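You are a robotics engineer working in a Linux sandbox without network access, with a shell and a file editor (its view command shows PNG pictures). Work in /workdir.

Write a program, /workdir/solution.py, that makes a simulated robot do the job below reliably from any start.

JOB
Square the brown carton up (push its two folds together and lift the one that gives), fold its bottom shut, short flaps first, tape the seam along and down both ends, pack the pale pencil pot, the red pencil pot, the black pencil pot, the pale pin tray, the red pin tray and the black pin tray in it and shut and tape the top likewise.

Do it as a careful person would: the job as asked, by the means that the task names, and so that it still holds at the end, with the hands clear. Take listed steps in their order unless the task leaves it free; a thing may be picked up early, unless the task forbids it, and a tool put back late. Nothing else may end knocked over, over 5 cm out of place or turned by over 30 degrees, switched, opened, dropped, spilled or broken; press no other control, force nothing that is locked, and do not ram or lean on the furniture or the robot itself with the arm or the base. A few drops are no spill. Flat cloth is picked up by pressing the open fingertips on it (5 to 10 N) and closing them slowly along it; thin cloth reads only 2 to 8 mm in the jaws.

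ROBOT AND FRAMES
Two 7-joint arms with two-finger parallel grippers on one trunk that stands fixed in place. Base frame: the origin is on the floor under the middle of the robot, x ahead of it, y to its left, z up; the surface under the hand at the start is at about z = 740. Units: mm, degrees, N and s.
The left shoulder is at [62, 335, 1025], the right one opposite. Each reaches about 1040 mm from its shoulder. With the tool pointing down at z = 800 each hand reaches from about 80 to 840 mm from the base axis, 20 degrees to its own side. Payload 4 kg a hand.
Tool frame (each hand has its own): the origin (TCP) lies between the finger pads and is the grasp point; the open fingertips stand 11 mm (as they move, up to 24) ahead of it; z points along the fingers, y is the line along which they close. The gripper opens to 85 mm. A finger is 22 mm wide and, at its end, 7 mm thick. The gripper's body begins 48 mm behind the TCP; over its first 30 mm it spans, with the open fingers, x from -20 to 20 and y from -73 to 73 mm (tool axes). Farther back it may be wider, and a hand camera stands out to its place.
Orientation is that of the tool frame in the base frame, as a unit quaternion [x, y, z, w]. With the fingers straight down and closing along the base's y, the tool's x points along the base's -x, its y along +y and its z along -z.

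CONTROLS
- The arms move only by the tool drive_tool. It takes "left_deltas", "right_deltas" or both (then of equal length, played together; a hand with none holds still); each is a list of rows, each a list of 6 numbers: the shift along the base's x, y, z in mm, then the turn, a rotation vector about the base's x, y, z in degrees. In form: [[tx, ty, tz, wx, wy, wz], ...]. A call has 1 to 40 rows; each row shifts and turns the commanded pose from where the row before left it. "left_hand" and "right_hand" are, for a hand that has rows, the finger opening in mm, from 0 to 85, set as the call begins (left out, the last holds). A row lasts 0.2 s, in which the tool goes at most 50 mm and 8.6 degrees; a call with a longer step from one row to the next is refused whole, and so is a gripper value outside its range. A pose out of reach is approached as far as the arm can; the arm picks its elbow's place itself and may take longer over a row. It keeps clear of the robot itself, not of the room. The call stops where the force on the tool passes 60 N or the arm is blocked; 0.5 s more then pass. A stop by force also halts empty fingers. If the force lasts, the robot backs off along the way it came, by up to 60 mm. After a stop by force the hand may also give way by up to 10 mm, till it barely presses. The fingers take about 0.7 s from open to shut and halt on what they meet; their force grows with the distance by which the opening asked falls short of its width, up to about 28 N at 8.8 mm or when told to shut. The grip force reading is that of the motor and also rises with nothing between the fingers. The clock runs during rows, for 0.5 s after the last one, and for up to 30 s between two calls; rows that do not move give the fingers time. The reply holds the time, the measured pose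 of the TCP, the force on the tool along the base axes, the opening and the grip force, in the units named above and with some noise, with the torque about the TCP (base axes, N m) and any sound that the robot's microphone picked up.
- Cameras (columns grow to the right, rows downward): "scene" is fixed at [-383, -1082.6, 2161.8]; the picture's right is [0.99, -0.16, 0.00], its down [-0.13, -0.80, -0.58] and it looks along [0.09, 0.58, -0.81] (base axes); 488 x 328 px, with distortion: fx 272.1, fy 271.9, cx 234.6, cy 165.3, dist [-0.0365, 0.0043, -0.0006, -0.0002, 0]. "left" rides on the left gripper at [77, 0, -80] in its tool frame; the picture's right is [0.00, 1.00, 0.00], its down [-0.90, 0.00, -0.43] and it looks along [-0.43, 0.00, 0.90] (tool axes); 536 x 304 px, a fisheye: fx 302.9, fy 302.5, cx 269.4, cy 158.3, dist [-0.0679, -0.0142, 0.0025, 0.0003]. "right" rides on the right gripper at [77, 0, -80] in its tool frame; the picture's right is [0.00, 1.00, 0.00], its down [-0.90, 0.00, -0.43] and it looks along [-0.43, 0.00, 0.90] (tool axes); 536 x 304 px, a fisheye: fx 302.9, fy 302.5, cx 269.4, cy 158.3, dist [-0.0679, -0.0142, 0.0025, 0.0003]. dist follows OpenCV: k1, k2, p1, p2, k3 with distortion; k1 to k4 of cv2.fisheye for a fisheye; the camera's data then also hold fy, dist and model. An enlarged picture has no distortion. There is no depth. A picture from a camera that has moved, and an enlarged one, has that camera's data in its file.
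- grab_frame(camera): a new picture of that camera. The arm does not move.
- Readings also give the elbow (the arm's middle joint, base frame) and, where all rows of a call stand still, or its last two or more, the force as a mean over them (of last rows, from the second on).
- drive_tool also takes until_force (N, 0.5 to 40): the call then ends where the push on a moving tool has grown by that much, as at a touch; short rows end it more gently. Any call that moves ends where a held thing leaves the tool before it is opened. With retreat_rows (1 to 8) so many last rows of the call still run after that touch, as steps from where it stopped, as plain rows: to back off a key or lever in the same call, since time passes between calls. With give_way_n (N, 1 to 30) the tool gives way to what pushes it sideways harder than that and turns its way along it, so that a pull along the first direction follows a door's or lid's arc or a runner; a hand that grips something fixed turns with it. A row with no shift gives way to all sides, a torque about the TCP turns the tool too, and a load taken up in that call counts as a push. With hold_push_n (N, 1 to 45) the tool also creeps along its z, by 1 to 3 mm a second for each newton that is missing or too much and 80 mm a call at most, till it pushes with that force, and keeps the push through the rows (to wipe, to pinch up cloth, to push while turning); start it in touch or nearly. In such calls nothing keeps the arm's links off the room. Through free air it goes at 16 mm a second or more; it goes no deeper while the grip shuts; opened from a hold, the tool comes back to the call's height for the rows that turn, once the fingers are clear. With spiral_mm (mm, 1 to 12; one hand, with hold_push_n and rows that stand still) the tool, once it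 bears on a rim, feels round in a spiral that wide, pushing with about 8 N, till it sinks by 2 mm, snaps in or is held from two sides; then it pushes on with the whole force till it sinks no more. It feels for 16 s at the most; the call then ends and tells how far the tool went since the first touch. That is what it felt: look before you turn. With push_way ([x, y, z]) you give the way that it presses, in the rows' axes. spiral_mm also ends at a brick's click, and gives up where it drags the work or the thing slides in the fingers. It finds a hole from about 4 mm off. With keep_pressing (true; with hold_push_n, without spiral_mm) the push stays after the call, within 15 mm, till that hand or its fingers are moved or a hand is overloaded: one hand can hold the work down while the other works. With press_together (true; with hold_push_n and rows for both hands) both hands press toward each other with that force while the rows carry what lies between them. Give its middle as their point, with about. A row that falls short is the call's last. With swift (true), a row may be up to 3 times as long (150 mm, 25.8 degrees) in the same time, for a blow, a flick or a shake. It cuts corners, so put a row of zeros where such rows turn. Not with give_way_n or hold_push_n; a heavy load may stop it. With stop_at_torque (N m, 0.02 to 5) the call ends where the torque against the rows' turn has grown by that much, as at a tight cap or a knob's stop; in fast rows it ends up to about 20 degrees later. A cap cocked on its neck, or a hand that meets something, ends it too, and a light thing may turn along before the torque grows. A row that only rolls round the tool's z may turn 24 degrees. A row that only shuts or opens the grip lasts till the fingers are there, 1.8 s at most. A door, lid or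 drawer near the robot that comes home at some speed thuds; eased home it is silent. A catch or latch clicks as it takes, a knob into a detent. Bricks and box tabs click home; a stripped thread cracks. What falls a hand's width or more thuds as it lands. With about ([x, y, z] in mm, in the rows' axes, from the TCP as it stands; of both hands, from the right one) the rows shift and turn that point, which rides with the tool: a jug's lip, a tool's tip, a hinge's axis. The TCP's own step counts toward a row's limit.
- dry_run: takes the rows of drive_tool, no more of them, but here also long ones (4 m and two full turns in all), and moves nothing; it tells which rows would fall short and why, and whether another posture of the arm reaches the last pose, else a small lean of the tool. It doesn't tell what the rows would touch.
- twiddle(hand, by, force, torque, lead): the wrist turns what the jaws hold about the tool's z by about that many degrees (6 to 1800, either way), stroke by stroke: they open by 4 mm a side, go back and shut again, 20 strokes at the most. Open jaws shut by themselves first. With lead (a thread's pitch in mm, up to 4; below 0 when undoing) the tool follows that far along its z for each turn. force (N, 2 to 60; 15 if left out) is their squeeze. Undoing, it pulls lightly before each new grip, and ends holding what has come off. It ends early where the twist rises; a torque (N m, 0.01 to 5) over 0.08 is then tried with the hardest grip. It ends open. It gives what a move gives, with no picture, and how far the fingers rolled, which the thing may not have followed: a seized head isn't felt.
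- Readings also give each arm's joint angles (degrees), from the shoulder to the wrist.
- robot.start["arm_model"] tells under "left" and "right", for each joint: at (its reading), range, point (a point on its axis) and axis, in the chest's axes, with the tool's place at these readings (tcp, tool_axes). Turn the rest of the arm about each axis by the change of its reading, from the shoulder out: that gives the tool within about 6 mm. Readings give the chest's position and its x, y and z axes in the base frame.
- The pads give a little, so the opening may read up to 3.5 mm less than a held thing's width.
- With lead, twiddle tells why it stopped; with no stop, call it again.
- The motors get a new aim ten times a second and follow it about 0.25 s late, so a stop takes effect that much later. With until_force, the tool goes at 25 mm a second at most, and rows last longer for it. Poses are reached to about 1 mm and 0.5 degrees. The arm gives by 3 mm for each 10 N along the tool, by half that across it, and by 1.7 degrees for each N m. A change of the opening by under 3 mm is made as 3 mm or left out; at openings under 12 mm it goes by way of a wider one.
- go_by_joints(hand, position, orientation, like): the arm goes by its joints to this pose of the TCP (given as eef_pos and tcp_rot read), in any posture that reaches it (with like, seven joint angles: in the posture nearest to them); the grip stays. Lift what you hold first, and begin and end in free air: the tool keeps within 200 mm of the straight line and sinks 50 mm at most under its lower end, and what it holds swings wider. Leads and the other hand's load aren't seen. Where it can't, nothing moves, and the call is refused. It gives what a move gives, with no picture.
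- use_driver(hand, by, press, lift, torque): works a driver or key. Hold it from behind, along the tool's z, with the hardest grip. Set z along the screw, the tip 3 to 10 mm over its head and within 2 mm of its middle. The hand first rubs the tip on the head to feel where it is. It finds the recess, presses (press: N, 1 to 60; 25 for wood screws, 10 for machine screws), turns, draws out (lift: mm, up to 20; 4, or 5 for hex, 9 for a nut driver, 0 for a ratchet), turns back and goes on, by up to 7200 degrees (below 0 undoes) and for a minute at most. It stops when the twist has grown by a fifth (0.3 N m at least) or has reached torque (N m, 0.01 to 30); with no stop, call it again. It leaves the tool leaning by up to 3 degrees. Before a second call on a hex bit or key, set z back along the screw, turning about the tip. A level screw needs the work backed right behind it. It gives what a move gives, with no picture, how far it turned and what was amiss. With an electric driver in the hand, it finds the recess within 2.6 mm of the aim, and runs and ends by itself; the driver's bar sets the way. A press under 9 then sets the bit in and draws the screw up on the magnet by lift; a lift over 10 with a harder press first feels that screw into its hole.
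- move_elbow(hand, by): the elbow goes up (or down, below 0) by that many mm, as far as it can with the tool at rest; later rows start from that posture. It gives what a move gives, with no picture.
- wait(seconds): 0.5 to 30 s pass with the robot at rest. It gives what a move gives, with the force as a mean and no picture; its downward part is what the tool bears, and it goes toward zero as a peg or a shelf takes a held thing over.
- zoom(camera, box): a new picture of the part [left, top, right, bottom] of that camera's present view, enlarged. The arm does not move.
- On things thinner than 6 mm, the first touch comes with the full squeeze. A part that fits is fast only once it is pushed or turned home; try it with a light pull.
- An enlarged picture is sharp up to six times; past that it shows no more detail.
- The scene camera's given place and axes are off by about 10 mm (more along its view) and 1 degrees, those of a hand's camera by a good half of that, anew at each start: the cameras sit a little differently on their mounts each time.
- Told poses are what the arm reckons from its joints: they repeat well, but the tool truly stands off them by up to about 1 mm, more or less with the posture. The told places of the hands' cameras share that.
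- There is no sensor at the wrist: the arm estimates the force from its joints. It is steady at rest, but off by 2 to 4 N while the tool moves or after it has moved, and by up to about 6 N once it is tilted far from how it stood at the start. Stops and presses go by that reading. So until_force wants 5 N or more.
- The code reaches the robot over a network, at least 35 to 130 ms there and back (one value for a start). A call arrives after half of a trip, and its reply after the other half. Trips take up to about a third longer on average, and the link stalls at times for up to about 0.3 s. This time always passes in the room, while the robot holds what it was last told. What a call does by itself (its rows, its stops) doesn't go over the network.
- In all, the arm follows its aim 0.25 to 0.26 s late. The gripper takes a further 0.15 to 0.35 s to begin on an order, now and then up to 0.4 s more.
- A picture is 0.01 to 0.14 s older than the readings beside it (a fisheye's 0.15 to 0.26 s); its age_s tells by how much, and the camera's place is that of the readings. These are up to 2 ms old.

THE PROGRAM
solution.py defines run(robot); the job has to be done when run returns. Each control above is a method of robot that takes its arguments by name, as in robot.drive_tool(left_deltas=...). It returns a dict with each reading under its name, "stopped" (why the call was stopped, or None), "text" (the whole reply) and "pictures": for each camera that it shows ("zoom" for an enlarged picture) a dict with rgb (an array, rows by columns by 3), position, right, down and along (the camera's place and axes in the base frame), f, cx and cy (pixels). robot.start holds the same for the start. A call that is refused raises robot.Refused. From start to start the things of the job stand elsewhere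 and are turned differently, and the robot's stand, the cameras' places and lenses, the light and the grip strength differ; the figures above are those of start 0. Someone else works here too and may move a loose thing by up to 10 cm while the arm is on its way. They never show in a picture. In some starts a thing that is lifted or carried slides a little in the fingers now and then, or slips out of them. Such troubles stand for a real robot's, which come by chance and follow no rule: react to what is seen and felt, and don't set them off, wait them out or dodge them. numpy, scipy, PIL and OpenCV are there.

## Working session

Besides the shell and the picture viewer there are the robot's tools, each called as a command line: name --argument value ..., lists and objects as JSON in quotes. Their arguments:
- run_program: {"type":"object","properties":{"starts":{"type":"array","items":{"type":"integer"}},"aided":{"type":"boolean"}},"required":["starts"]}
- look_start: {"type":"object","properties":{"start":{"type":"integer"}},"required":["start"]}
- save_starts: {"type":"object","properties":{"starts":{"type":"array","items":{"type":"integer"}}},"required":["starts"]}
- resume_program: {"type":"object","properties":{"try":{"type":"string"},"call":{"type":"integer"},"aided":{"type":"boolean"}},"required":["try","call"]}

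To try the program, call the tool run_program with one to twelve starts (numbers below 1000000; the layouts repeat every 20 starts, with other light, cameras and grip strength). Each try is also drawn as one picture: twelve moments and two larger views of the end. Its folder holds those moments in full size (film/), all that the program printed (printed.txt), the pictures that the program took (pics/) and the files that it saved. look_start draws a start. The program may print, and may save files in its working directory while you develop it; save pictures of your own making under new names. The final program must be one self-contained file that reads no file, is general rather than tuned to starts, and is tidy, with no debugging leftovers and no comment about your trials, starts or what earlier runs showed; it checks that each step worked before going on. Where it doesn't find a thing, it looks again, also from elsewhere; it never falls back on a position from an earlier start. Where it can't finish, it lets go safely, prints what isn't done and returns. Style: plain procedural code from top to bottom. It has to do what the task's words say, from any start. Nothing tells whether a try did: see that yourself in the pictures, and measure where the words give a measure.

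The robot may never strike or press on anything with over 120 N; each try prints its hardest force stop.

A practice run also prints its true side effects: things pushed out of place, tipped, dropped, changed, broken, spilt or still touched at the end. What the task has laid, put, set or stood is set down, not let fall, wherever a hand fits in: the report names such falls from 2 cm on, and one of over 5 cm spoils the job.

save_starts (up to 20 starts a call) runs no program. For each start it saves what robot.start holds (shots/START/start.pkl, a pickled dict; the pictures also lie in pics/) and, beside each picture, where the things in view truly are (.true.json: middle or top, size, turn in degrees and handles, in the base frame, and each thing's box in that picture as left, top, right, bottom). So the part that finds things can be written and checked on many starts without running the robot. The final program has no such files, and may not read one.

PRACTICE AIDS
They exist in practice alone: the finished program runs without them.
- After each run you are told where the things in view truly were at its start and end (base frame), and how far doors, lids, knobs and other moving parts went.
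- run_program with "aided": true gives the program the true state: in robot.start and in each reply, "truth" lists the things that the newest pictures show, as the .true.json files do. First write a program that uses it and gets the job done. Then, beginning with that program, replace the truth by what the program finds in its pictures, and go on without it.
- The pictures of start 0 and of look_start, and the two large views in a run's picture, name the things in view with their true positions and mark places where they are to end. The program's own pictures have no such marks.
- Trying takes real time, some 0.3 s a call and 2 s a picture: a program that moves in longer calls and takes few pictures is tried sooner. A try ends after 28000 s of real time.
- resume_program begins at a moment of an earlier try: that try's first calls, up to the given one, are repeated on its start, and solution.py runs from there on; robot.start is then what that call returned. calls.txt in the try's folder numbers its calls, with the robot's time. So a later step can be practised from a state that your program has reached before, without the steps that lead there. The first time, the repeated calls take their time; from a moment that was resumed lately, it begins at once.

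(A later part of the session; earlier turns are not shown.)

run_program --starts '[0,1,3,6,10,17,18,19,4,12,15,9]' --aided true

```text
start 0: the program ran to its end; ended at 1051 s after 383 calls; force stops 0; side effects: none; picture: runs/074_start0/film.png
truly, at the start (base frame, mm): brown carton middle [473.0, -307.0, 742.0], turned -105.0 degrees; pale pencil pot middle [357.0, 175.0, 775.0], turned 55.0 degrees; brown carton inside top [432.0, -296.0, 823.0], turned -105.0 degrees; red pencil pot middle [357.0, 45.0, 775.0], turned -108.0 degrees; black pencil pot middle [603.0, 117.0, 775.0], turned -4.0 degrees; pale pin tray middle [345.0, -67.0, 757.0], turned -99.0 degrees; red pin tray middle [484.0, -78.0, 757.0], turned -170.0 degrees; black pin tray middle [511.0, 44.0, 757.0], turned -16.0 degrees; brown carton left wall middle [481.0, -278.0, 748.0], turned to 2.0 degrees (shut 90.0, open 0.0); brown carton left bottom flap middle [399.0, -256.0, 748.0], turned to 0.0 degrees (shut 90.0, open 0.0); brown carton front bottom flap middle [387.0, -284.0, 742.0], turned to 0.0 degrees (shut 90.0, open 0.0); brown carton back wall middle [431.0, -462.0, 751.0], turned to 178.0 degrees (shut 90.0, open 0.0); brown carton back bottom flap middle [345.0, -438.0, 751.0], turned to 0.0 degrees (shut 90.0, open 0.0); brown carton left top flap middle [563.0, -301.0, 748.0], turned to 0.0 degrees (shut 90.0, open 0.0); brown carton front top flap middle [558.0, -331.0, 742.0], turned to 0.0 degrees (shut 90.0, open 0.0); brown carton back top flap middle [516.0, -485.0, 751.0], turned to 0.0 degrees (shut 90.0, open 0.0)
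truly, at the end (base frame, mm): brown carton middle [566.0, -325.0, 790.0], turned -80.0 degrees; peen hammer middle [328.0, 562.0, 788.0], turned -90.0 degrees; red tape gun middle [449.0, -702.0, 769.0], turned 24.0 degrees; paper label middle [546.0, 570.0, 816.0], turned -90.0 degrees; brown carton right top flap middle [497.0, -412.0, 834.0], turned to 89.9 degrees (shut 90.0, open 0.0); brown carton right wall middle [506.0, -452.0, 790.0], turned to 88.2 degrees (shut 90.0, open 0.0); label feeder middle [599.0, 570.0, 777.0], turned -90.0 degrees; brown carton back top flap middle [446.0, -351.0, 838.0], turned to 90.2 degrees (shut 90.0, open 0.0)
truly, parts that move: brown carton left wall turns from 90 (shut) to 0 (open) degrees: 2 at the start, 2 to 133.9 on the way, 88.2 at the end; brown carton left bottom flap turns from 90 (shut) to 0 (open) degrees: 0 at the start, 0 to 94.1 on the way, 89.7 at the end; brown carton front bottom flap turns from 90 (shut) to 0 (open) degrees: 0 at the start, 0 to 90.4 on the way, 90 at the end; brown carton back wall turns from 90 (shut) to 0 (open) degrees: 178 at the start, 46.1 to 178 on the way, 91.8 at the end; brown carton back bottom flap turns from 90 (shut) to 0 (open) degrees: 0 at the start, -4.1 to 90.3 on the way, 90 at the end; brown carton left top flap turns from 90 (shut) to 0 (open) degrees: 0 at the start, 0 to 93.3 on the way, 89.9 at the end; brown carton front top flap turns from 90 (shut) to 0 (open) degrees: 0 at the start, -37.3 to 90.3 on the way, 90.2 at the end; brown carton back top flap turns from 90 (shut) to 0 (open) degrees: 0 at the start, -39.3 to 90.4 on the way, 90.2 at the end
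DONE 1050.6

start 1: the program ran to its end; ended at 1182 s after 428 calls; force stops 0; side effects: none; picture: runs/074_start1/film.png
truly, at the start (base frame, mm): brown carton middle [588.0, -225.0, 742.0], turned -105.0 degrees; pale pencil pot middle [438.0, 32.0, 775.0], turned 101.0 degrees; brown carton inside top [547.0, -214.0, 823.0], turned -105.0 degrees; red pencil pot middle [495.0, 208.0, 775.0], turned -172.0 degrees; black pencil pot middle [534.0, 116.0, 775.0], turned -140.0 degrees; pale pin tray middle [388.0, -104.0, 757.0], turned -43.0 degrees; red pin tray middle [405.0, 199.0, 757.0], turned -129.0 degrees; black pin tray middle [572.0, 11.0, 757.0], turned -171.0 degrees; brown carton front bottom flap middle [502.0, -202.0, 742.0], turned to 0.0 degrees (shut 90.0, open 0.0); brown carton left bottom flap middle [513.0, -174.0, 748.0], turned to 0.0 degrees (shut 90.0, open 0.0); brown carton back bottom flap middle [461.0, -356.0, 751.0], turned to 0.0 degrees (shut 90.0, open 0.0); brown carton left wall middle [595.0, -195.0, 748.0], turned to 2.0 degrees (shut 90.0, open 0.0); brown carton back wall middle [547.0, -379.0, 751.0], turned to 178.0 degrees (shut 90.0, open 0.0); brown carton left top flap middle [678.0, -217.0, 748.0], turned to 0.0 degrees (shut 90.0, open 0.0); brown carton front top flap middle [674.0, -247.0, 742.0], turned to 0.0 degrees (shut 90.0, open 0.0); brown carton back top flap middle [633.0, -402.0, 751.0], turned to 0.0 degrees (shut 90.0, open 0.0)
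truly, at the end (base frame, mm): brown carton middle [566.0, -326.0, 790.0], turned -80.0 degrees; peen hammer middle [378.0, 612.0, 788.0], turned -90.0 degrees; paper label middle [596.0, 620.0, 816.0], turned -90.0 degrees; red tape gun middle [546.0, -651.0, 769.0], turned 35.0 degrees; brown carton right top flap middle [499.0, -411.0, 834.0], turned to 89.9 degrees (shut 90.0, open 0.0); brown carton right wall middle [506.0, -451.0, 790.0], turned to 89.7 degrees (shut 90.0, open 0.0)
truly, parts that move: brown carton front bottom flap turns from 90 (shut) to 0 (open) degrees: 0 at the start, 0 to 90.4 on the way, 90 at the end; brown carton left bottom flap turns from 90 (shut) to 0 (open) degrees: 0 at the start, 0 to 93.5 on the way, 89.7 at the end; brown carton back bottom flap turns from 90 (shut) to 0 (open) degrees: 0 at the start, -4.1 to 90.3 on the way, 90 at the end; brown carton left wall turns from 90 (shut) to 0 (open) degrees: 2 at the start, 2 to 134.4 on the way, 89.7 at the end; brown carton back wall turns from 90 (shut) to 0 (open) degrees: 178 at the start, 45.6 to 178 on the way, 90.3 at the end; brown carton left top flap turns from 90 (shut) to 0 (open) degrees: 0 at the start, 0 to 94.2 on the way, 89.9 at the end; brown carton front top flap turns from 90 (shut) to 0 (open) degrees: 0 at the start, -39.1 to 90.3 on the way, 90.2 at the end; brown carton back top flap turns from 90 (shut) to 0 (open) degrees: 0 at the start, -37.6 to 90.5 on the way, 90.1 at the end
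701 pack:1709>shift_item:1669>take:1244 the fingers missed the black pencil pot
DONE 1181.7

start 3: the program ran to its end; ended at 1333 s after 504 calls; force stops 0; side effects: none; picture: runs/074_start3/film.png
truly, at the start (base frame, mm): brown carton middle [373.0, -155.0, 742.0], turned -90.0 degrees; pale pencil pot middle [572.0, 179.0, 775.0], turned -32.0 degrees; brown carton inside top [331.0, -155.0, 823.0], turned -90.0 degrees; red pencil pot middle [383.0, 103.0, 775.0], turned -168.0 degrees; black pencil pot middle [235.0, 185.0, 775.0], turned 3.0 degrees; pale pin tray middle [545.0, -47.0, 757.0], turned -80.0 degrees; red pin tray middle [345.0, 256.0, 757.0], turned 152.0 degrees; black pin tray middle [581.0, 64.0, 757.0], turned 144.0 degrees; leaflet middle [707.0, -235.0, 873.0], turned -90.0 degrees; brown carton front top flap middle [462.0, -155.0, 742.0], turned to 0.0 degrees (shut 90.0, open 0.0); brown carton left top flap middle [458.0, -125.0, 748.0], turned to 0.0 degrees (shut 90.0, open 0.0); brown carton back top flap middle [462.0, -315.0, 751.0], turned to 0.0 degrees (shut 90.0, open 0.0); brown carton left wall middle [373.0, -125.0, 748.0], turned to 2.0 degrees (shut 90.0, open 0.0); brown carton back wall middle [373.0, -315.0, 751.0], turned to 178.0 degrees (shut 90.0, open 0.0); brown carton left bottom flap middle [288.0, -125.0, 748.0], turned to 0.0 degrees (shut 90.0, open 0.0); brown carton front bottom flap middle [284.0, -155.0, 742.0], turned to 0.0 degrees (shut 90.0, open 0.0)
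truly, at the end (base frame, mm): brown carton middle [519.0, -306.0, 790.0], turned -80.0 degrees; paper label middle [496.0, 670.0, 816.0], turned -90.0 degrees; peen hammer middle [278.0, 662.0, 788.0], turned -90.0 degrees; red tape gun middle [392.0, -568.0, 769.0], turned 10.0 degrees; label feeder middle [549.0, 670.0, 777.0], turned -90.0 degrees; brown carton right top flap middle [450.0, -392.0, 834.0], turned to 89.9 degrees (shut 90.0, open 0.0); brown carton right wall middle [457.0, -432.0, 790.0], turned to 88.5 degrees (shut 90.0, open 0.0)
truly, parts that move: brown carton front top flap turns from 90 (shut) to 0 (open) degrees: 0 at the start, -41.9 to 90.3 on the way, 90.2 at the end; brown carton left top flap turns from 90 (shut) to 0 (open) degrees: 0 at the start, 0 to 94.8 on the way, 89.9 at the end; brown carton back top flap turns from 90 (shut) to 0 (open) degrees: 0 at the start, -33.9 to 90.4 on the way, 90.1 at the end; brown carton left wall turns from 90 (shut) to 0 (open) degrees: 2 at the start, 2 to 134.2 on the way, 88.5 at the end; brown carton back wall turns from 90 (shut) to 0 (open) degrees: 178 at the start, 45.8 to 178 on the way, 91.5 at the end; brown carton left bottom flap turns from 90 (shut) to 0 (open) degrees: 0 at the start, 0 to 93.8 on the way, 89.7 at the end; brown carton front bottom flap turns from 90 (shut) to 0 (open) degrees: 0 at the start, 0 to 90.4 on the way, 90 at the end; brown carton back bottom flap turns from 90 (shut) to 0 (open) degrees: 0 at the start, -4 to 90.3 on the way, 90 at the end
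263 tape_seam:1626>lay_tape:1587>carry_gun:1369>move:290>check_hold:262 the tape gun has slipped out of the fingers heard: thud
601 stand_upright:1467>carry:1451>move:305 the left hand did not get where it should
830 pack:1709>shift_item:1669>take:1244 the fingers missed the red pencil pot
DONE 1333.4

start 6: the program ran to its end; ended at 1793 s after 689 calls; force stops 0; side effects: tape gun on the floor; picture: runs/074_start6/film.png
truly, at the start (base frame, mm): brown carton middle [554.0, -135.0, 742.0], turned -114.0 degrees; pale pencil pot middle [470.0, 316.0, 775.0], turned 123.0 degrees; brown carton inside top [516.0, -118.0, 823.0], turned -114.0 degrees; red pencil pot middle [593.0, 303.0, 775.0], turned 141.0 degrees; black pencil pot middle [425.0, 182.0, 775.0], turned 172.0 degrees; pale pin tray middle [428.0, 88.0, 757.0], turned 42.0 degrees; red pin tray middle [537.0, 163.0, 757.0], turned 21.0 degrees; black pin tray middle [748.0, 122.0, 757.0], turned 135.0 degrees; brown carton left wall middle [567.0, -108.0, 748.0], turned to 2.0 degrees (shut 90.0, open 0.0); brown carton left bottom flap middle [489.0, -73.0, 748.0], turned to 0.0 degrees (shut 90.0, open 0.0); brown carton front bottom flap middle [473.0, -98.0, 742.0], turned to 0.0 degrees (shut 90.0, open 0.0); brown carton left top flap middle [644.0, -143.0, 748.0], turned to 0.0 degrees (shut 90.0, open 0.0); brown carton front top flap middle [635.0, -172.0, 742.0], turned to 0.0 degrees (shut 90.0, open 0.0); brown carton back wall middle [488.0, -281.0, 751.0], turned to 178.0 degrees (shut 90.0, open 0.0); brown carton back bottom flap middle [407.0, -244.0, 751.0], turned to 0.0 degrees (shut 90.0, open 0.0); brown carton back top flap middle [569.0,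 -317.0, 751.0], turned to 0.0 degrees (shut 90.0, open 0.0)
truly, at the end (base frame, mm): brown carton middle [562.0, -251.0, 790.0], turned -69.0 degrees; brown carton back top flap middle [449.0, -300.0, 838.0], turned to 90.2 degrees (shut 90.0, open 0.0); brown carton right top flap middle [511.0, -350.0, 834.0], turned to 90.0 degrees (shut 90.0, open 0.0); brown carton front top flap middle [524.0, -266.0, 838.0], turned to 90.3 degrees (shut 90.0, open 0.0); brown carton left top flap middle [462.0, -216.0, 834.0], turned to 90.0 degrees (shut 90.0, open 0.0); brown carton back wall middle [411.0, -314.0, 790.0], turned to 91.8 degrees (shut 90.0, open 0.0); brown carton right wall middle [527.0, -387.0, 790.0], turned to 88.2 degrees (shut 90.0, open 0.0); brown carton left wall middle [447.0, -178.0, 790.0], turned to 88.2 degrees (shut 90.0, open 0.0)
truly, parts that move: brown carton left wall turns from 90 (shut) to 0 (open) degrees: 2 at the start, 2 to 134.2 on the way, 88.2 at the end; brown carton left bottom flap turns from 90 (shut) to 0 (open) degrees: 0 at the start, 0 to 93.7 on the way, 89.7 at the end; brown carton front bottom flap turns from 90 (shut) to 0 (open) degrees: 0 at the start, 0 to 90.4 on the way, 90 at the end; brown carton left top flap turns from 90 (shut) to 0 (open) degrees: 0 at the start, 0 to 94.8 on the way, 90 at the end; brown carton front top flap turns from 90 (shut) to 0 (open) degrees: 0 at the start, -39.2 to 90.3 on the way, 90.3 at the end; brown carton back wall turns from 90 (shut) to 0 (open) degrees: 178 at the start, 45.8 to 178 on the way, 91.8 at the end; brown carton back bottom flap turns from 90 (shut) to 0 (open) degrees: 0 at the start, -4.1 to 90.3 on the way, 90 at the end; brown carton back top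 flap turns from 90 (shut) to 0 (open) degrees: 0 at the start, -38.1 to 90.4 on the way, 90.2 at the end
330 tape_seam:1626>lay_tape:1621>put_gun_down:1373>carry_gun:1369>move:305 the right hand did not get where it should right hand out of reach, approached as far as the arm can: row 37 (row 37: joint 7 at its end (1 is at the shoulder); short by 3.0 mm and 2.0 degrees)
527 stand_upright:1466>carry:1454 the carton has not come along
1236 tape_seam:1626>lay_tape:1621>put_gun_down:1373>carry_gun:1369>move:305 the right hand did not get where it should right hand out of reach, approached as far as the arm can: row 37 (row 37: joint 7 at its end (1 is at the shoulder); short by 4.0 mm and 4.0 degrees)
1464 look_again:1759>right_gun:1337>look_at:1217>look_for:1211 the tape gun is not to be found
1572 tape_seam:1630>bring_gun:1296>slide_gun:1282>grip_gun:1256>come_near:1228>look_at:1217>look_for:1211 the tape gun is not to be found
1684 tape_seam:1630>bring_gun:1296>slide_gun:1282>grip_gun:1256>come_near:1228>look_at:1217>look_for:1211 the tape gun is not to be found
1793 tape_seam:1630>bring_gun:1296>slide_gun:1282>grip_gun:1256>come_near:1228>look_at:1217>look_for:1211 the tape gun is not to be found
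1793 print:1865>mishap:1863

start 10: the program ran to its end; ended at 1230 s after 475 calls; force stops 0; side effects: none; picture: runs/074_start10/film.png
truly, at the start (base frame, mm): pale pencil pot middle [387.0, 217.0, 775.0], turned -5.0 degrees; brown carton inside top [384.0, -63.0, 823.0], turned -89.0 degrees; red pencil pot middle [470.0, 246.0, 775.0], turned 85.0 degrees; black pencil pot middle [471.0, 387.0, 775.0], turned 67.0 degrees; pale pin tray middle [631.0, 229.0, 757.0], turned -2.0 degrees; red pin tray middle [367.0, 352.0, 757.0], turned -110.0 degrees; black pin tray middle [411.0, 92.0, 757.0], turned -179.0 degrees; brown carton left bottom flap middle [341.0, -34.0, 748.0], turned to 0.0 degrees (shut 90.0, open 0.0); brown carton left wall middle [425.0, -32.0, 748.0], turned to 2.0 degrees (shut 90.0, open 0.0); brown carton front bottom flap middle [337.0, -64.0, 742.0], turned to 0.0 degrees (shut 90.0, open 0.0); brown carton left top flap middle [510.0, -30.0, 748.0], turned to 0.0 degrees (shut 90.0, open 0.0); brown carton front top flap middle [515.0, -60.0, 742.0], turned to 0.0 degrees (shut 90.0, open 0.0); brown carton back bottom flap middle [340.0, -224.0, 751.0], turned to 0.0 degrees (shut 90.0, open 0.0); brown carton back wall middle [429.0, -222.0, 751.0], turned to 178.0 degrees (shut 90.0, open 0.0); brown carton back top flap middle [518.0, -220.0, 751.0], turned to 0.0 degrees (shut 90.0, open 0.0); leaflet middle [737.0, -88.0, 873.0], turned -94.0 degrees
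truly, at the end (base frame, mm): brown carton middle [535.0, -252.0, 790.0], turned -70.0 degrees; peen hammer middle [328.0, 762.0, 788.0], turned -90.0 degrees; paper label middle [546.0, 770.0, 816.0], turned -90.0 degrees; label feeder middle [599.0, 770.0, 777.0], turned -90.0 degrees
truly, parts that move: brown carton left bottom flap turns from 90 (shut) to 0 (open) degrees: 0 at the start, 0 to 93.6 on the way, 89.7 at the end; brown carton left wall turns from 90 (shut) to 0 (open) degrees: 2 at the start, 2 to 134.5 on the way, 89.4 at the end; brown carton front bottom flap turns from 90 (shut) to 0 (open) degrees: 0 at the start, 0 to 90.4 on the way, 90 at the end; brown carton left top flap turns from 90 (shut) to 0 (open) degrees: 0 at the start, 0 to 93.9 on the way, 89.9 at the end; brown carton front top flap turns from 90 (shut) to 0 (open) degrees: 0 at the start, -41 to 90.3 on the way, 90.2 at the end; brown carton back bottom flap turns from 90 (shut) to 0 (open) degrees: 0 at the start, -4.3 to 90.3 on the way, 90 at the end; brown carton back wall turns from 90 (shut) to 0 (open) degrees: 178 at the start, 45.5 to 178 on the way, 90.6 at the end; brown carton back top flap turns from 90 (shut) to 0 (open) degrees: 0 at the start, -35.7 to 90.5 on the way, 90.2 at the end
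807 pack:1709>shift_item:1663 the pale pin tray is no longer under the hand
DONE 1229.6

start 17: the program ran to its end; ended at 1366 s after 517 calls; force stops 0; side effects: none; picture: runs/074_start17/film.png
truly, at the start (base frame, mm): brown carton middle [339.0, -158.0, 742.0], turned -82.0 degrees; pale pencil pot middle [378.0, 190.0, 775.0], turned -90.0 degrees; brown carton inside top [297.0, -164.0, 823.0], turned -82.0 degrees; red pencil pot middle [525.0, 189.0, 775.0], turned -163.0 degrees; black pencil pot middle [695.0, 141.0, 775.0], turned -176.0 degrees; pale pin tray middle [314.0, 29.0, 757.0], turned -144.0 degrees; red pin tray middle [467.0, 38.0, 757.0], turned 124.0 degrees; black pin tray middle [590.0, 54.0, 757.0], turned 164.0 degrees; brown carton left top flap middle [419.0, -116.0, 748.0], turned to 0.0 degrees (shut 90.0, open 0.0); brown carton front top flap middle [427.0, -146.0, 742.0], turned to 0.0 degrees (shut 90.0, open 0.0); brown carton left wall middle [335.0, -128.0, 748.0], turned to 2.0 degrees (shut 90.0, open 0.0); brown carton back top flap middle [450.0, -304.0, 751.0], turned to 0.0 degrees (shut 90.0, open 0.0); brown carton back wall middle [362.0, -316.0, 751.0], turned to 178.0 degrees (shut 90.0, open 0.0); brown carton left bottom flap middle [250.0, -140.0, 748.0], turned to 0.0 degrees (shut 90.0, open 0.0); brown carton front bottom flap middle [251.0, -171.0, 742.0], turned to 0.0 degrees (shut 90.0, open 0.0); brown carton back bottom flap middle [274.0, -329.0, 751.0], turned to 0.0 degrees (shut 90.0, open 0.0)
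truly, at the end (base frame, mm): brown carton middle [557.0, -217.0, 790.0], turned -60.0 degrees; peen hammer middle [328.0, 662.0, 788.0], turned -90.0 degrees; paper label middle [546.0, 670.0, 816.0], turned -90.0 degrees; red tape gun middle [477.0, -526.0, 769.0], turned 18.0 degrees; label feeder middle [599.0, 670.0, 777.0], turned -90.0 degrees
truly, parts that move: brown carton left top flap turns from 90 (shut) to 0 (open) degrees: 0 at the start, -0.1 to 93.7 on the way, 90 at the end; brown carton front top flap turns from 90 (shut) to 0 (open) degrees: 0 at the start, -35.2 to 90.3 on the way, 90.3 at the end; brown carton left wall turns from 90 (shut) to 0 (open) degrees: 2 at the start, 2 to 134 on the way, 88.8 at the end; brown carton back top flap turns from 90 (shut) to 0 (open) degrees: 0 at the start, -40.9 to 90.4 on the way, 90.1 at the end; brown carton back wall turns from 90 (shut) to 0 (open) degrees: 178 at the start, 46 to 178 on the way, 91.2 at the end; brown carton left bottom flap turns from 90 (shut) to 0 (open) degrees: 0 at the start, 0 to 93.7 on the way, 89.7 at the end; brown carton front bottom flap turns from 90 (shut) to 0 (open) degrees: 0 at the start, 0 to 90.4 on the way, 90 at the end; brown carton back bottom flap turns from 90 (shut) to 0 (open) degrees: 0 at the start, -3.7 to 90.3 on the way, 90 at the end
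442 stand_upright:1466>carry:1451>move:305 the left hand did not get where it should right hand out of reach, approached as far as the arm can: row 30 (row 30: joint 6 at its end (1 is at the shoulder); short by 5.0 mm and 2.0 degrees)
560 stand_upright:1467>carry:1454 the carton has not come along
745 pack:1709>shift_item:1663 the pale pencil pot is no longer under the hand
DONE 1365.9

start 18: the program ran to its end; ended at 470 s after 170 calls; force stops 0; side effects: none; picture: runs/074_start18/film.png
truly, at the start (base frame, mm): brown carton middle [448.0, -280.0, 742.0], turned -71.0 degrees; pale pencil pot middle [447.0, 100.0, 775.0], turned -102.0 degrees; brown carton inside top [408.0, -294.0, 823.0], turned -71.0 degrees; red pencil pot middle [367.0, -94.0, 775.0], turned 169.0 degrees; black pencil pot middle [351.0, 47.0, 775.0], turned 20.0 degrees; pale pin tray middle [590.0, 93.0, 757.0], turned 57.0 degrees; red pin tray middle [460.0, -11.0, 757.0], turned 165.0 degrees; black pin tray middle [627.0, -115.0, 757.0], turned -147.0 degrees; brown carton back wall middle [500.0, -431.0, 751.0], turned to 178.0 degrees (shut 90.0, open 0.0); brown carton back bottom flap middle [417.0, -460.0, 751.0], turned to 0.0 degrees (shut 90.0, open 0.0); brown carton back top flap middle [584.0, -401.0, 751.0], turned to 0.0 degrees (shut 90.0, open 0.0); brown carton left wall middle [438.0, -251.0, 748.0], turned to 2.0 degrees (shut 90.0, open 0.0); brown carton front bottom flap middle [364.0, -309.0, 742.0], turned to 0.0 degrees (shut 90.0, open 0.0); brown carton front top flap middle [531.0, -250.0, 742.0], turned to 0.0 degrees (shut 90.0, open 0.0); brown carton left bottom flap middle [357.0, -279.0, 748.0], turned to 0.0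 degrees (shut 90.0, open 0.0); brown carton left top flap middle [518.0, -223.0, 748.0], turned to 0.0 degrees (shut 90.0, open 0.0)
truly, at the end (base frame, mm): brown carton middle [356.0, -343.0, 869.0], turned -83.0 degrees; pale pencil pot middle [447.0, 100.0, 775.0], turned -102.0 degrees; brown carton inside top [437.0, -333.0, 911.0], turned -83.0 degrees; red pencil pot middle [367.0, -94.0, 775.0], turned 169.0 degrees; black pencil pot middle [351.0, 47.0, 775.0], turned 20.0 degrees; pale pin tray middle [590.0, 93.0, 757.0], turned 57.0 degrees; red pin tray middle [460.0, -11.0, 757.0], turned 165.0 degrees; black pin tray middle [627.0, -115.0, 757.0], turned -147.0 degrees; red tape gun middle [644.0, -692.0, 769.0], turned 93.0 degrees; brown carton left bottom flap middle [429.0, -264.0, 915.0], turned to 88.2 degrees (shut 90.0, open 0.0); brown carton front bottom flap middle [388.0, -339.0, 942.0], turned to 52.1 degrees (shut 90.0, open 0.0); brown carton left wall middle [425.0, -224.0, 869.0], turned to 88.7 degrees (shut 90.0, open 0.0); brown carton back bottom flap middle [490.0, -331.0, 945.0], turned to 46.4 degrees (shut 90.0, open 0.0); brown carton right bottom flap middle [446.0, -406.0, 915.0], turned to 87.9 degrees (shut 90.0, open 0.0); brown carton left top flap middle [425.0, -224.0, 784.0], turned to 0.0 degrees (shut 90.0, open 0.0); brown carton right wall middle [450.0, -446.0, 869.0], turned to 88.7 degrees (shut 90.0, open 0.0)
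truly, parts that move: brown carton back wall turns from 90 (shut) to 0 (open) degrees: 178 at the start, 45.8 to 178 on the way, 91.3 at the end; brown carton back bottom flap turns from 90 (shut) to 0 (open) degrees: 0 at the start, -4.5 to 90.3 on the way, 46.4 at the end; brown carton back top flap turns from 90 (shut) to 0 (open) degrees: 0 at the start, -0.6 to 0.8 on the way, 0.6 at the end; brown carton left wall turns from 90 (shut) to 0 (open) degrees: 2 at the start, 2 to 134.2 on the way, 88.7 at the end; brown carton front bottom flap turns from 90 (shut) to 0 (open) degrees: 0 at the start, 0 to 90.5 on the way, 52.1 at the end; brown carton front top flap turns from 90 (shut) to 0 (open) degrees: 0 at the start, 0 to 1.7 on the way, 1.7 at the end; brown carton left bottom flap turns from 90 (shut) to 0 (open) degrees: 0 at the start, 0 to 94.5 on the way, 88.2 at the end; brown carton left top flap turns from 90 (shut) to 0 (open) degrees: 0 at the start, 0 to 0 on the way, 0 at the end
267 tape_seam:1626>lay_tape:1587>carry_gun:1369>move:290>check_hold:262 the tape gun has slipped out of the fingers
339 tape_seam:1626>lay_tape:1585>slide_gun:1282>grip_gun:1256>come_near:1224>travel:369>travel:364>move:305 the right hand did not get where it should right hand out of reach, approached as far as the arm can: row 7 (row 7: joint 4 at its end (1 is at the shoulder); short by 41.0 mm and 0.0 degrees)
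380 tape_seam:1626>lay_tape:1585>slide_gun:1282>grip_gun:1256>come_near:1224>travel:369>travel:364>move:305 the right hand did not get where it should right hand out of reach, approached as far as the arm can: row 7 (row 7: joint 4 at its end (1 is at the shoulder); short by 41.0 mm and 0.0 degrees)
426 tape_seam:1626>lay_tape:1585>slide_gun:1282>grip_gun:1256>come_near:1224>travel:369>travel:364>move:305 the right hand did not get where it should right hand out of reach, approached as far as the arm can: row 7 (row 7: joint 4 at its end (1 is at the shoulder); short by 31.0 mm and 0.0 degrees)
470 tape_seam:1626>lay_tape:1585>slide_gun:1282>grip_gun:1256>come_near:1224>travel:369>travel:364>move:305 the right hand did not get where it should right hand out of reach, approached as far as the arm can: row 7 (row 7: joint 4 at its end (1 is at the shoulder); short by 41.0 mm and 0.0 degrees)
GAVE UP at 5 tape its bottom

start 19: the program ran to its end; ended at 1059 s after 391 calls; force stops 0; side effects: none; picture: runs/074_start19/film.png
truly, at the start (base frame, mm): brown carton middle [399.0, -247.0, 742.0], turned -106.0 degrees; pale pencil pot middle [526.0, 191.0, 775.0], turned -63.0 degrees; brown carton inside top [358.0, -236.0, 823.0], turned -106.0 degrees; red pencil pot middle [348.0, 62.0, 775.0], turned -94.0 degrees; black pencil pot middle [412.0, -35.0, 775.0], turned -96.0 degrees; pale pin tray middle [311.0, -55.0, 757.0], turned -6.0 degrees; red pin tray middle [487.0, 53.0, 757.0], turned 83.0 degrees; black pin tray middle [635.0, -64.0, 757.0], turned 103.0 degrees; brown carton left top flap middle [489.0, -242.0, 748.0], turned to 0.0 degrees (shut 90.0, open 0.0); brown carton front top flap middle [484.0, -272.0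, 742.0], turned to 0.0 degrees (shut 90.0, open 0.0); brown carton left wall middle [407.0, -218.0, 748.0], turned to 2.0 degrees (shut 90.0, open 0.0); brown carton back top flap middle [440.0, -426.0, 751.0], turned to 0.0 degrees (shut 90.0, open 0.0); leaflet middle [680.0, -397.0, 873.0], turned -99.0 degrees; brown carton back wall middle [355.0, -401.0, 751.0], turned to 178.0 degrees (shut 90.0, open 0.0); brown carton left bottom flap middle [325.0, -195.0, 748.0], turned to 0.0 degrees (shut 90.0, open 0.0); brown carton front bottom flap middle [313.0, -223.0, 742.0], turned to 0.0 degrees (shut 90.0, open 0.0)
truly, at the end (base frame, mm): brown carton middle [549.0, -325.0, 790.0], turned -79.0 degrees; peen hammer middle [328.0, 562.0, 788.0], turned -90.0 degrees; red tape gun middle [478.0, -716.0, 769.0], turned -2.0 degrees; paper label middle [546.0, 570.0, 816.0], turned -90.0 degrees; brown carton right top flap middle [481.0, -411.0, 834.0], turned to 89.9 degrees (shut 90.0, open 0.0); brown carton right wall middle [489.0, -451.0, 790.0], turned to 89.3 degrees (shut 90.0, open 0.0); label feeder middle [599.0, 570.0, 777.0], turned -90.0 degrees; brown carton back top flap middle [428.0, -349.0, 838.0], turned to 90.1 degrees (shut 90.0, open 0.0)
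truly, parts that move: brown carton left top flap turns from 90 (shut) to 0 (open) degrees: 0 at the start, 0 to 93.9 on the way, 89.9 at the end; brown carton front top flap turns from 90 (shut) to 0 (open) degrees: 0 at the start, -35.4 to 90.3 on the way, 90.2 at the end; brown carton left wall turns from 90 (shut) to 0 (open) degrees: 2 at the start, 2 to 133.9 on the way, 89.3 at the end; brown carton back top flap turns from 90 (shut) to 0 (open) degrees: 0 at the start, -41.5 to 90.5 on the way, 90.1 at the end; brown carton back wall turns from 90 (shut) to 0 (open) degrees: 178 at the start, 46.1 to 178 on the way, 90.7 at the end; brown carton left bottom flap turns from 90 (shut) to 0 (open) degrees: 0 at the start, 0 to 94 on the way, 89.7 at the end; brown carton front bottom flap turns from 90 (shut) to 0 (open) degrees: 0 at the start, 0 to 90.4 on the way, 90 at the end; brown carton back bottom flap turns from 90 (shut) to 0 (open) degrees: 0 at the start, -3.5 to 90.3 on the way, 90 at the end
343 tape_seam:1626>lay_tape:1621>put_gun_down:1377>move:305 the right hand did not get where it should
DONE 1059.4

start 4: the program ran to its end; ended at 1403 s after 560 calls; force stops 0; side effects: none; picture: runs/074_start4/film.png
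truly, at the start (base frame, mm): brown carton middle [381.0, -76.0, 742.0], turned -74.0 degrees; pale pencil pot middle [309.0, 294.0, 775.0], turned -42.0 degrees; brown carton inside top [341.0, -88.0, 823.0], turned -74.0 degrees; red pencil pot middle [541.0, 389.0, 775.0], turned 91.0 degrees; black pencil pot middle [590.0, 230.0, 775.0], turned 129.0 degrees; pale pin tray middle [363.0, 117.0, 757.0], turned -155.0 degrees; red pin tray middle [448.0, 236.0, 757.0], turned 152.0 degrees; black pin tray middle [553.0, 86.0, 757.0], turned -90.0 degrees; leaflet middle [732.0, -130.0, 873.0], turned -83.0 degrees; brown carton back top flap middle [511.0, -205.0, 751.0], turned to 0.0 degrees (shut 90.0, open 0.0); brown carton front top flap middle [466.0, -51.0, 742.0], turned to 0.0 degrees (shut 90.0, open 0.0); brown carton left top flap middle [454.0, -23.0, 748.0], turned to 0.0 degrees (shut 90.0, open 0.0); brown carton back wall middle [426.0, -230.0, 751.0], turned to 178.0 degrees (shut 90.0, open 0.0); brown carton left wall middle [373.0, -47.0, 748.0], turned to 2.0 degrees (shut 90.0, open 0.0); brown carton back bottom flap middle [341.0, -254.0, 751.0], turned to 0.0 degrees (shut 90.0, open 0.0); brown carton front bottom flap middle [296.0, -101.0, 742.0], turned to 0.0 degrees (shut 90.0, open 0.0)
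truly, at the end (base frame, mm): brown carton middle [464.0, -320.0, 790.0], turned -91.0 degrees; peen hammer middle [328.0, 762.0, 788.0], turned -90.0 degrees; paper label middle [546.0, 770.0, 816.0], turned -90.0 degrees; brown carton right top flap middle [381.0, -393.0, 834.0], turned to 89.9 degrees (shut 90.0, open 0.0); brown carton right wall middle [381.0, -433.0, 790.0], turned to 88.4 degrees (shut 90.0, open 0.0); label feeder middle [599.0, 770.0, 777.0], turned -90.0 degrees; red tape gun middle [524.0, -500.0, 769.0], turned -1.0 degrees
truly, parts that move: brown carton back top flap turns from 90 (shut) to 0 (open) degrees: 0 at the start, -35.1 to 90.4 on the way, 90.1 at the end; brown carton front top flap turns from 90 (shut) to 0 (open) degrees: 0 at the start, -40.9 to 90.3 on the way, 90.2 at the end; brown carton left top flap turns from 90 (shut) to 0 (open) degrees: 0 at the start, 0 to 92.8 on the way, 89.9 at the end; brown carton back wall turns from 90 (shut) to 0 (open) degrees: 178 at the start, 45.8 to 178 on the way, 91.6 at the end; brown carton left wall turns from 90 (shut) to 0 (open) degrees: 2 at the start, 2 to 134.3 on the way, 88.4 at the end; brown carton back bottom flap turns from 90 (shut) to 0 (open) degrees: 0 at the start, -5 to 90.3 on the way, 90 at the end; brown carton front bottom flap turns from 90 (shut) to 0 (open) degrees: 0 at the start, 0 to 90.4 on the way, 90 at the end; brown carton left bottom flap turns from 90 (shut) to 0 (open) degrees: 0 at the start, 0 to 94.2 on the way, 89.7 at the end
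607 pack:1709>shift_item:1663 the pale pencil pot is no longer under the hand
753 pack:1709>shift_item:1668 something is in the way of the fingers
1098 fold_flaps:1525 the flaps have sprung open
1160 fold_flaps:1525 the flaps have sprung open
DONE 1403.3

start 12: the program ran to its end; ended at 1246 s after 461 calls; force stops 0; side effects: none; picture: runs/074_start12/film.png
truly, at the start (base frame, mm): brown carton middle [423.0, -205.0, 742.0], turned -90.0 degrees; pale pencil pot middle [300.0, 170.0, 775.0], turned -51.0 degrees; brown carton inside top [381.0, -205.0, 823.0], turned -90.0 degrees; red pencil pot middle [420.0, 203.0, 775.0], turned -122.0 degrees; black pencil pot middle [630.0, 108.0, 775.0], turned 86.0 degrees; pale pin tray middle [282.0, 19.0, 757.0], turned -173.0 degrees; red pin tray middle [406.0, -4.0, 757.0], turned 29.0 degrees; black pin tray middle [638.0, 0.0, 757.0], turned -55.0 degrees; brown carton back wall middle [423.0, -365.0, 751.0], turned to 178.0 degrees (shut 90.0, open 0.0); brown carton back top flap middle [512.0, -365.0, 751.0], turned to 0.0 degrees (shut 90.0, open 0.0); brown carton left wall middle [423.0, -175.0, 748.0], turned to 2.0 degrees (shut 90.0, open 0.0); brown carton front top flap middle [512.0, -205.0, 742.0], turned to 0.0 degrees (shut 90.0, open 0.0); brown carton left top flap middle [508.0, -175.0, 748.0], turned to 0.0 degrees (shut 90.0, open 0.0); brown carton back bottom flap middle [334.0, -365.0, 751.0], turned to 0.0 degrees (shut 90.0, open 0.0); brown carton front bottom flap middle [334.0, -205.0, 742.0], turned to 0.0 degrees (shut 90.0, open 0.0); brown carton left bottom flap middle [338.0, -175.0, 748.0], turned to 0.0 degrees (shut 90.0, open 0.0)
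truly, at the end (base frame, mm): brown carton middle [555.0, -323.0, 790.0], turned -79.0 degrees; peen hammer middle [328.0, 612.0, 788.0], turned -90.0 degrees; paper label middle [546.0, 620.0, 816.0], turned -90.0 degrees; red tape gun middle [444.0, -622.0, 769.0], turned 10.0 degrees; brown carton right top flap middle [488.0, -410.0, 834.0], turned to 90.0 degrees (shut 90.0, open 0.0); label feeder middle [599.0, 620.0, 777.0], turned -90.0 degrees; brown carton right wall middle [497.0, -449.0, 790.0], turned to 89.1 degrees (shut 90.0, open 0.0); brown carton back top flap middle [435.0, -349.0, 838.0], turned to 90.2 degrees (shut 90.0, open 0.0)
truly, parts that move: brown carton back wall turns from 90 (shut) to 0 (open) degrees: 178 at the start, 45 to 178 on the way, 90.9 at the end; brown carton back top flap turns from 90 (shut) to 0 (open) degrees: 0 at the start, -43.9 to 90.5 on the way, 90.2 at the end; brown carton left wall turns from 90 (shut) to 0 (open) degrees: 2 at the start, 2 to 135 on the way, 89.1 at the end; brown carton front top flap turns from 90 (shut) to 0 (open) degrees: 0 at the start, -32 to 90.3 on the way, 90.3 at the end; brown carton left top flap turns from 90 (shut) to 0 (open) degrees: 0 at the start, 0 to 95 on the way, 90 at the end; brown carton back bottom flap turns from 90 (shut) to 0 (open) degrees: 0 at the start, -2.4 to 90.3 on the way, 90 at the end; brown carton front bottom flap turns from 90 (shut) to 0 (open) degrees: 0 at the start, 0 to 90.5 on the way, 90 at the end; brown carton left bottom flap turns from 90 (shut) to 0 (open) degrees: 0 at the start, 0 to 94.3 on the way, 89.7 at the end
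654 pack:1709>shift_item:1663 the red pencil pot is no longer under the hand
773 pack:1709>shift_item:1670>move:290>check_hold:262 the black pencil pot has slipped out of the fingers
1151 tape_seam:1626>lay_tape:1621>put_gun_down:1376>move:305 the right hand did not get where it should
DONE 1246.1

start 15: the program ran to its end; ended at 1120 s after 408 calls; force stops 0; side effects: none; picture: runs/074_start15/film.png
truly, at the start (base frame, mm): brown carton middle [377.0, -258.0, 742.0], turned -64.0 degrees; pale pencil pot middle [299.0, 229.0, 775.0], turned 35.0 degrees; brown carton inside top [340.0, -277.0, 823.0], turned -64.0 degrees; red pencil pot middle [503.0, -16.0, 775.0], turned -103.0 degrees; black pencil pot middle [388.0, 210.0, 775.0], turned -118.0 degrees; pale pin tray middle [377.0, -39.0, 757.0], turned 48.0 degrees; red pin tray middle [580.0, 202.0, 757.0], turned -65.0 degrees; black pin tray middle [360.0, 101.0, 757.0], turned 144.0 degrees; brown carton left top flap middle [440.0, -194.0, 748.0], turned to 0.0 degrees (shut 90.0, open 0.0); brown carton left wall middle [364.0, -231.0, 748.0], turned to 2.0 degrees (shut 90.0, open 0.0); brown carton front top flap middle [457.0, -219.0, 742.0], turned to 0.0 degrees (shut 90.0, open 0.0); brown carton left bottom flap middle [288.0, -269.0, 748.0], turned to 0.0 degrees (shut 90.0, open 0.0); brown carton front bottom flap middle [298.0, -298.0, 742.0], turned to 0.0 degrees (shut 90.0, open 0.0); brown carton back top flap middle [528.0, -363.0, 751.0], turned to 0.0 degrees (shut 90.0, open 0.0); brown carton back wall middle [448.0, -402.0, 751.0], turned to 178.0 degrees (shut 90.0, open 0.0); leaflet middle [737.0, -213.0, 873.0], turned -82.0 degrees
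truly, at the end (base frame, mm): brown carton middle [534.0, -326.0, 790.0], turned -80.0 degrees; peen hammer middle [328.0, 612.0, 788.0], turned -90.0 degrees; paper label middle [546.0, 620.0, 816.0], turned -90.0 degrees; red tape gun middle [462.0, -629.0, 769.0], turned 17.0 degrees; brown carton right top flap middle [466.0, -412.0, 834.0], turned to 89.9 degrees (shut 90.0, open 0.0); brown carton right wall middle [474.0, -452.0, 790.0], turned to 89.1 degrees (shut 90.0, open 0.0); label feeder middle [599.0, 620.0, 777.0], turned -90.0 degrees; brown carton back top flap middle [414.0, -350.0, 838.0], turned to 90.0 degrees (shut 90.0, open 0.0)
truly, parts that move: brown carton left top flap turns from 90 (shut) to 0 (open) degrees: 0 at the start, 0 to 90.5 on the way, 89.9 at the end; brown carton left wall turns from 90 (shut) to 0 (open) degrees: 2 at the start, 2 to 134.1 on the way, 89.1 at the end; brown carton front top flap turns from 90 (shut) to 0 (open) degrees: 0 at the start, -42.8 to 90.3 on the way, 90.2 at the end; brown carton left bottom flap turns from 90 (shut) to 0 (open) degrees: 0 at the start, 0 to 93.7 on the way, 89.7 at the end; brown carton front bottom flap turns from 90 (shut) to 0 (open) degrees: 0 at the start, 0 to 90.4 on the way, 90 at the end; brown carton back top flap turns from 90 (shut) to 0 (open) degrees: 0 at the start, -33.9 to 90.3 on the way, 90 at the end; brown carton back wall turns from 90 (shut) to 0 (open) degrees: 178 at the start, 45.9 to 178 on the way, 90.9 at the end; brown carton back bottom flap turns from 90 (shut) to 0 (open) degrees: 0 at the start, -3.4 to 90.3 on the way, 90 at the end
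DONE 1120.0

start 9: the program ran to its end; ended at 1278 s after 494 calls; force stops 0; side effects: none; picture: runs/074_start9/film.png
truly, at the start (base frame, mm): brown carton middle [408.0, -76.0, 742.0], turned -70.0 degrees; pale pencil pot middle [529.0, 251.0, 775.0], turned -121.0 degrees; brown carton inside top [368.0, -91.0, 823.0], turned -70.0 degrees; red pencil pot middle [541.0, 158.0, 775.0], turned -42.0 degrees; black pencil pot middle [695.0, 231.0, 775.0], turned -80.0 degrees; pale pin tray middle [349.0, 112.0, 757.0], turned 173.0 degrees; red pin tray middle [361.0, 202.0, 757.0], turned -169.0 degrees; black pin tray middle [451.0, 362.0, 757.0], turned 76.0 degrees; brown carton back wall middle [462.0, -227.0, 751.0], turned to 178.0 degrees (shut 90.0, open 0.0); brown carton left wall middle [398.0, -48.0, 748.0], turned to 2.0 degrees (shut 90.0, open 0.0); brown carton left top flap middle [478.0, -19.0, 748.0], turned to 0.0 degrees (shut 90.0, open 0.0); brown carton back top flap middle [545.0, -197.0, 751.0], turned to 0.0 degrees (shut 90.0, open 0.0); brown carton front top flap middle [491.0, -46.0, 742.0], turned to 0.0 degrees (shut 90.0, open 0.0); brown carton left bottom flap middle [318.0, -77.0, 748.0], turned to 0.0 degrees (shut 90.0, open 0.0); brown carton back bottom flap middle [378.0, -257.0, 751.0], turned to 0.0 degrees (shut 90.0, open 0.0); brown carton front bottom flap middle [324.0, -106.0, 742.0], turned to 0.0 degrees (shut 90.0, open 0.0)
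truly, at the end (base frame, mm): brown carton middle [507.0, -198.0, 790.0], turned -71.0 degrees; peen hammer middle [378.0, 762.0, 788.0], turned -90.0 degrees; paper label middle [596.0, 770.0, 816.0], turned -90.0 degrees
truly, parts that move: brown carton back wall turns from 90 (shut) to 0 (open) degrees: 178 at the start, 46.3 to 178 on the way, 91.7 at the end; brown carton left wall turns from 90 (shut) to 0 (open) degrees: 2 at the start, 2 to 133.7 on the way, 88.3 at the end; brown carton left top flap turns from 90 (shut) to 0 (open) degrees: 0 at the start, 0 to 94 on the way, 89.9 at the end; brown carton back top flap turns from 90 (shut) to 0 (open) degrees: 0 at the start, -38 to 90.4 on the way, 90.1 at the end; brown carton front top flap turns from 90 (shut) to 0 (open) degrees: 0 at the start, -39.3 to 90.3 on the way, 90.2 at the end; brown carton left bottom flap turns from 90 (shut) to 0 (open) degrees: 0 at the start, 0 to 93.8 on the way, 89.7 at the end; brown carton back bottom flap turns from 90 (shut) to 0 (open) degrees: 0 at the start, -4.2 to 90.3 on the way, 90 at the end; brown carton front bottom flap turns from 90 (shut) to 0 (open) degrees: 0 at the start, 0 to 90.4 on the way, 90 at the end
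281 tape_seam:1626>lay_tape:1587>carry_gun:1369>move:290>check_hold:262 the tape gun has slipped out of the fingers
1156 tape_seam:1626>lay_tape:1621>put_gun_down:1373>carry_gun:1369>move:290>check_hold:262 the tape gun has slipped out of the fingers heard: thud
DONE 1278.0
```

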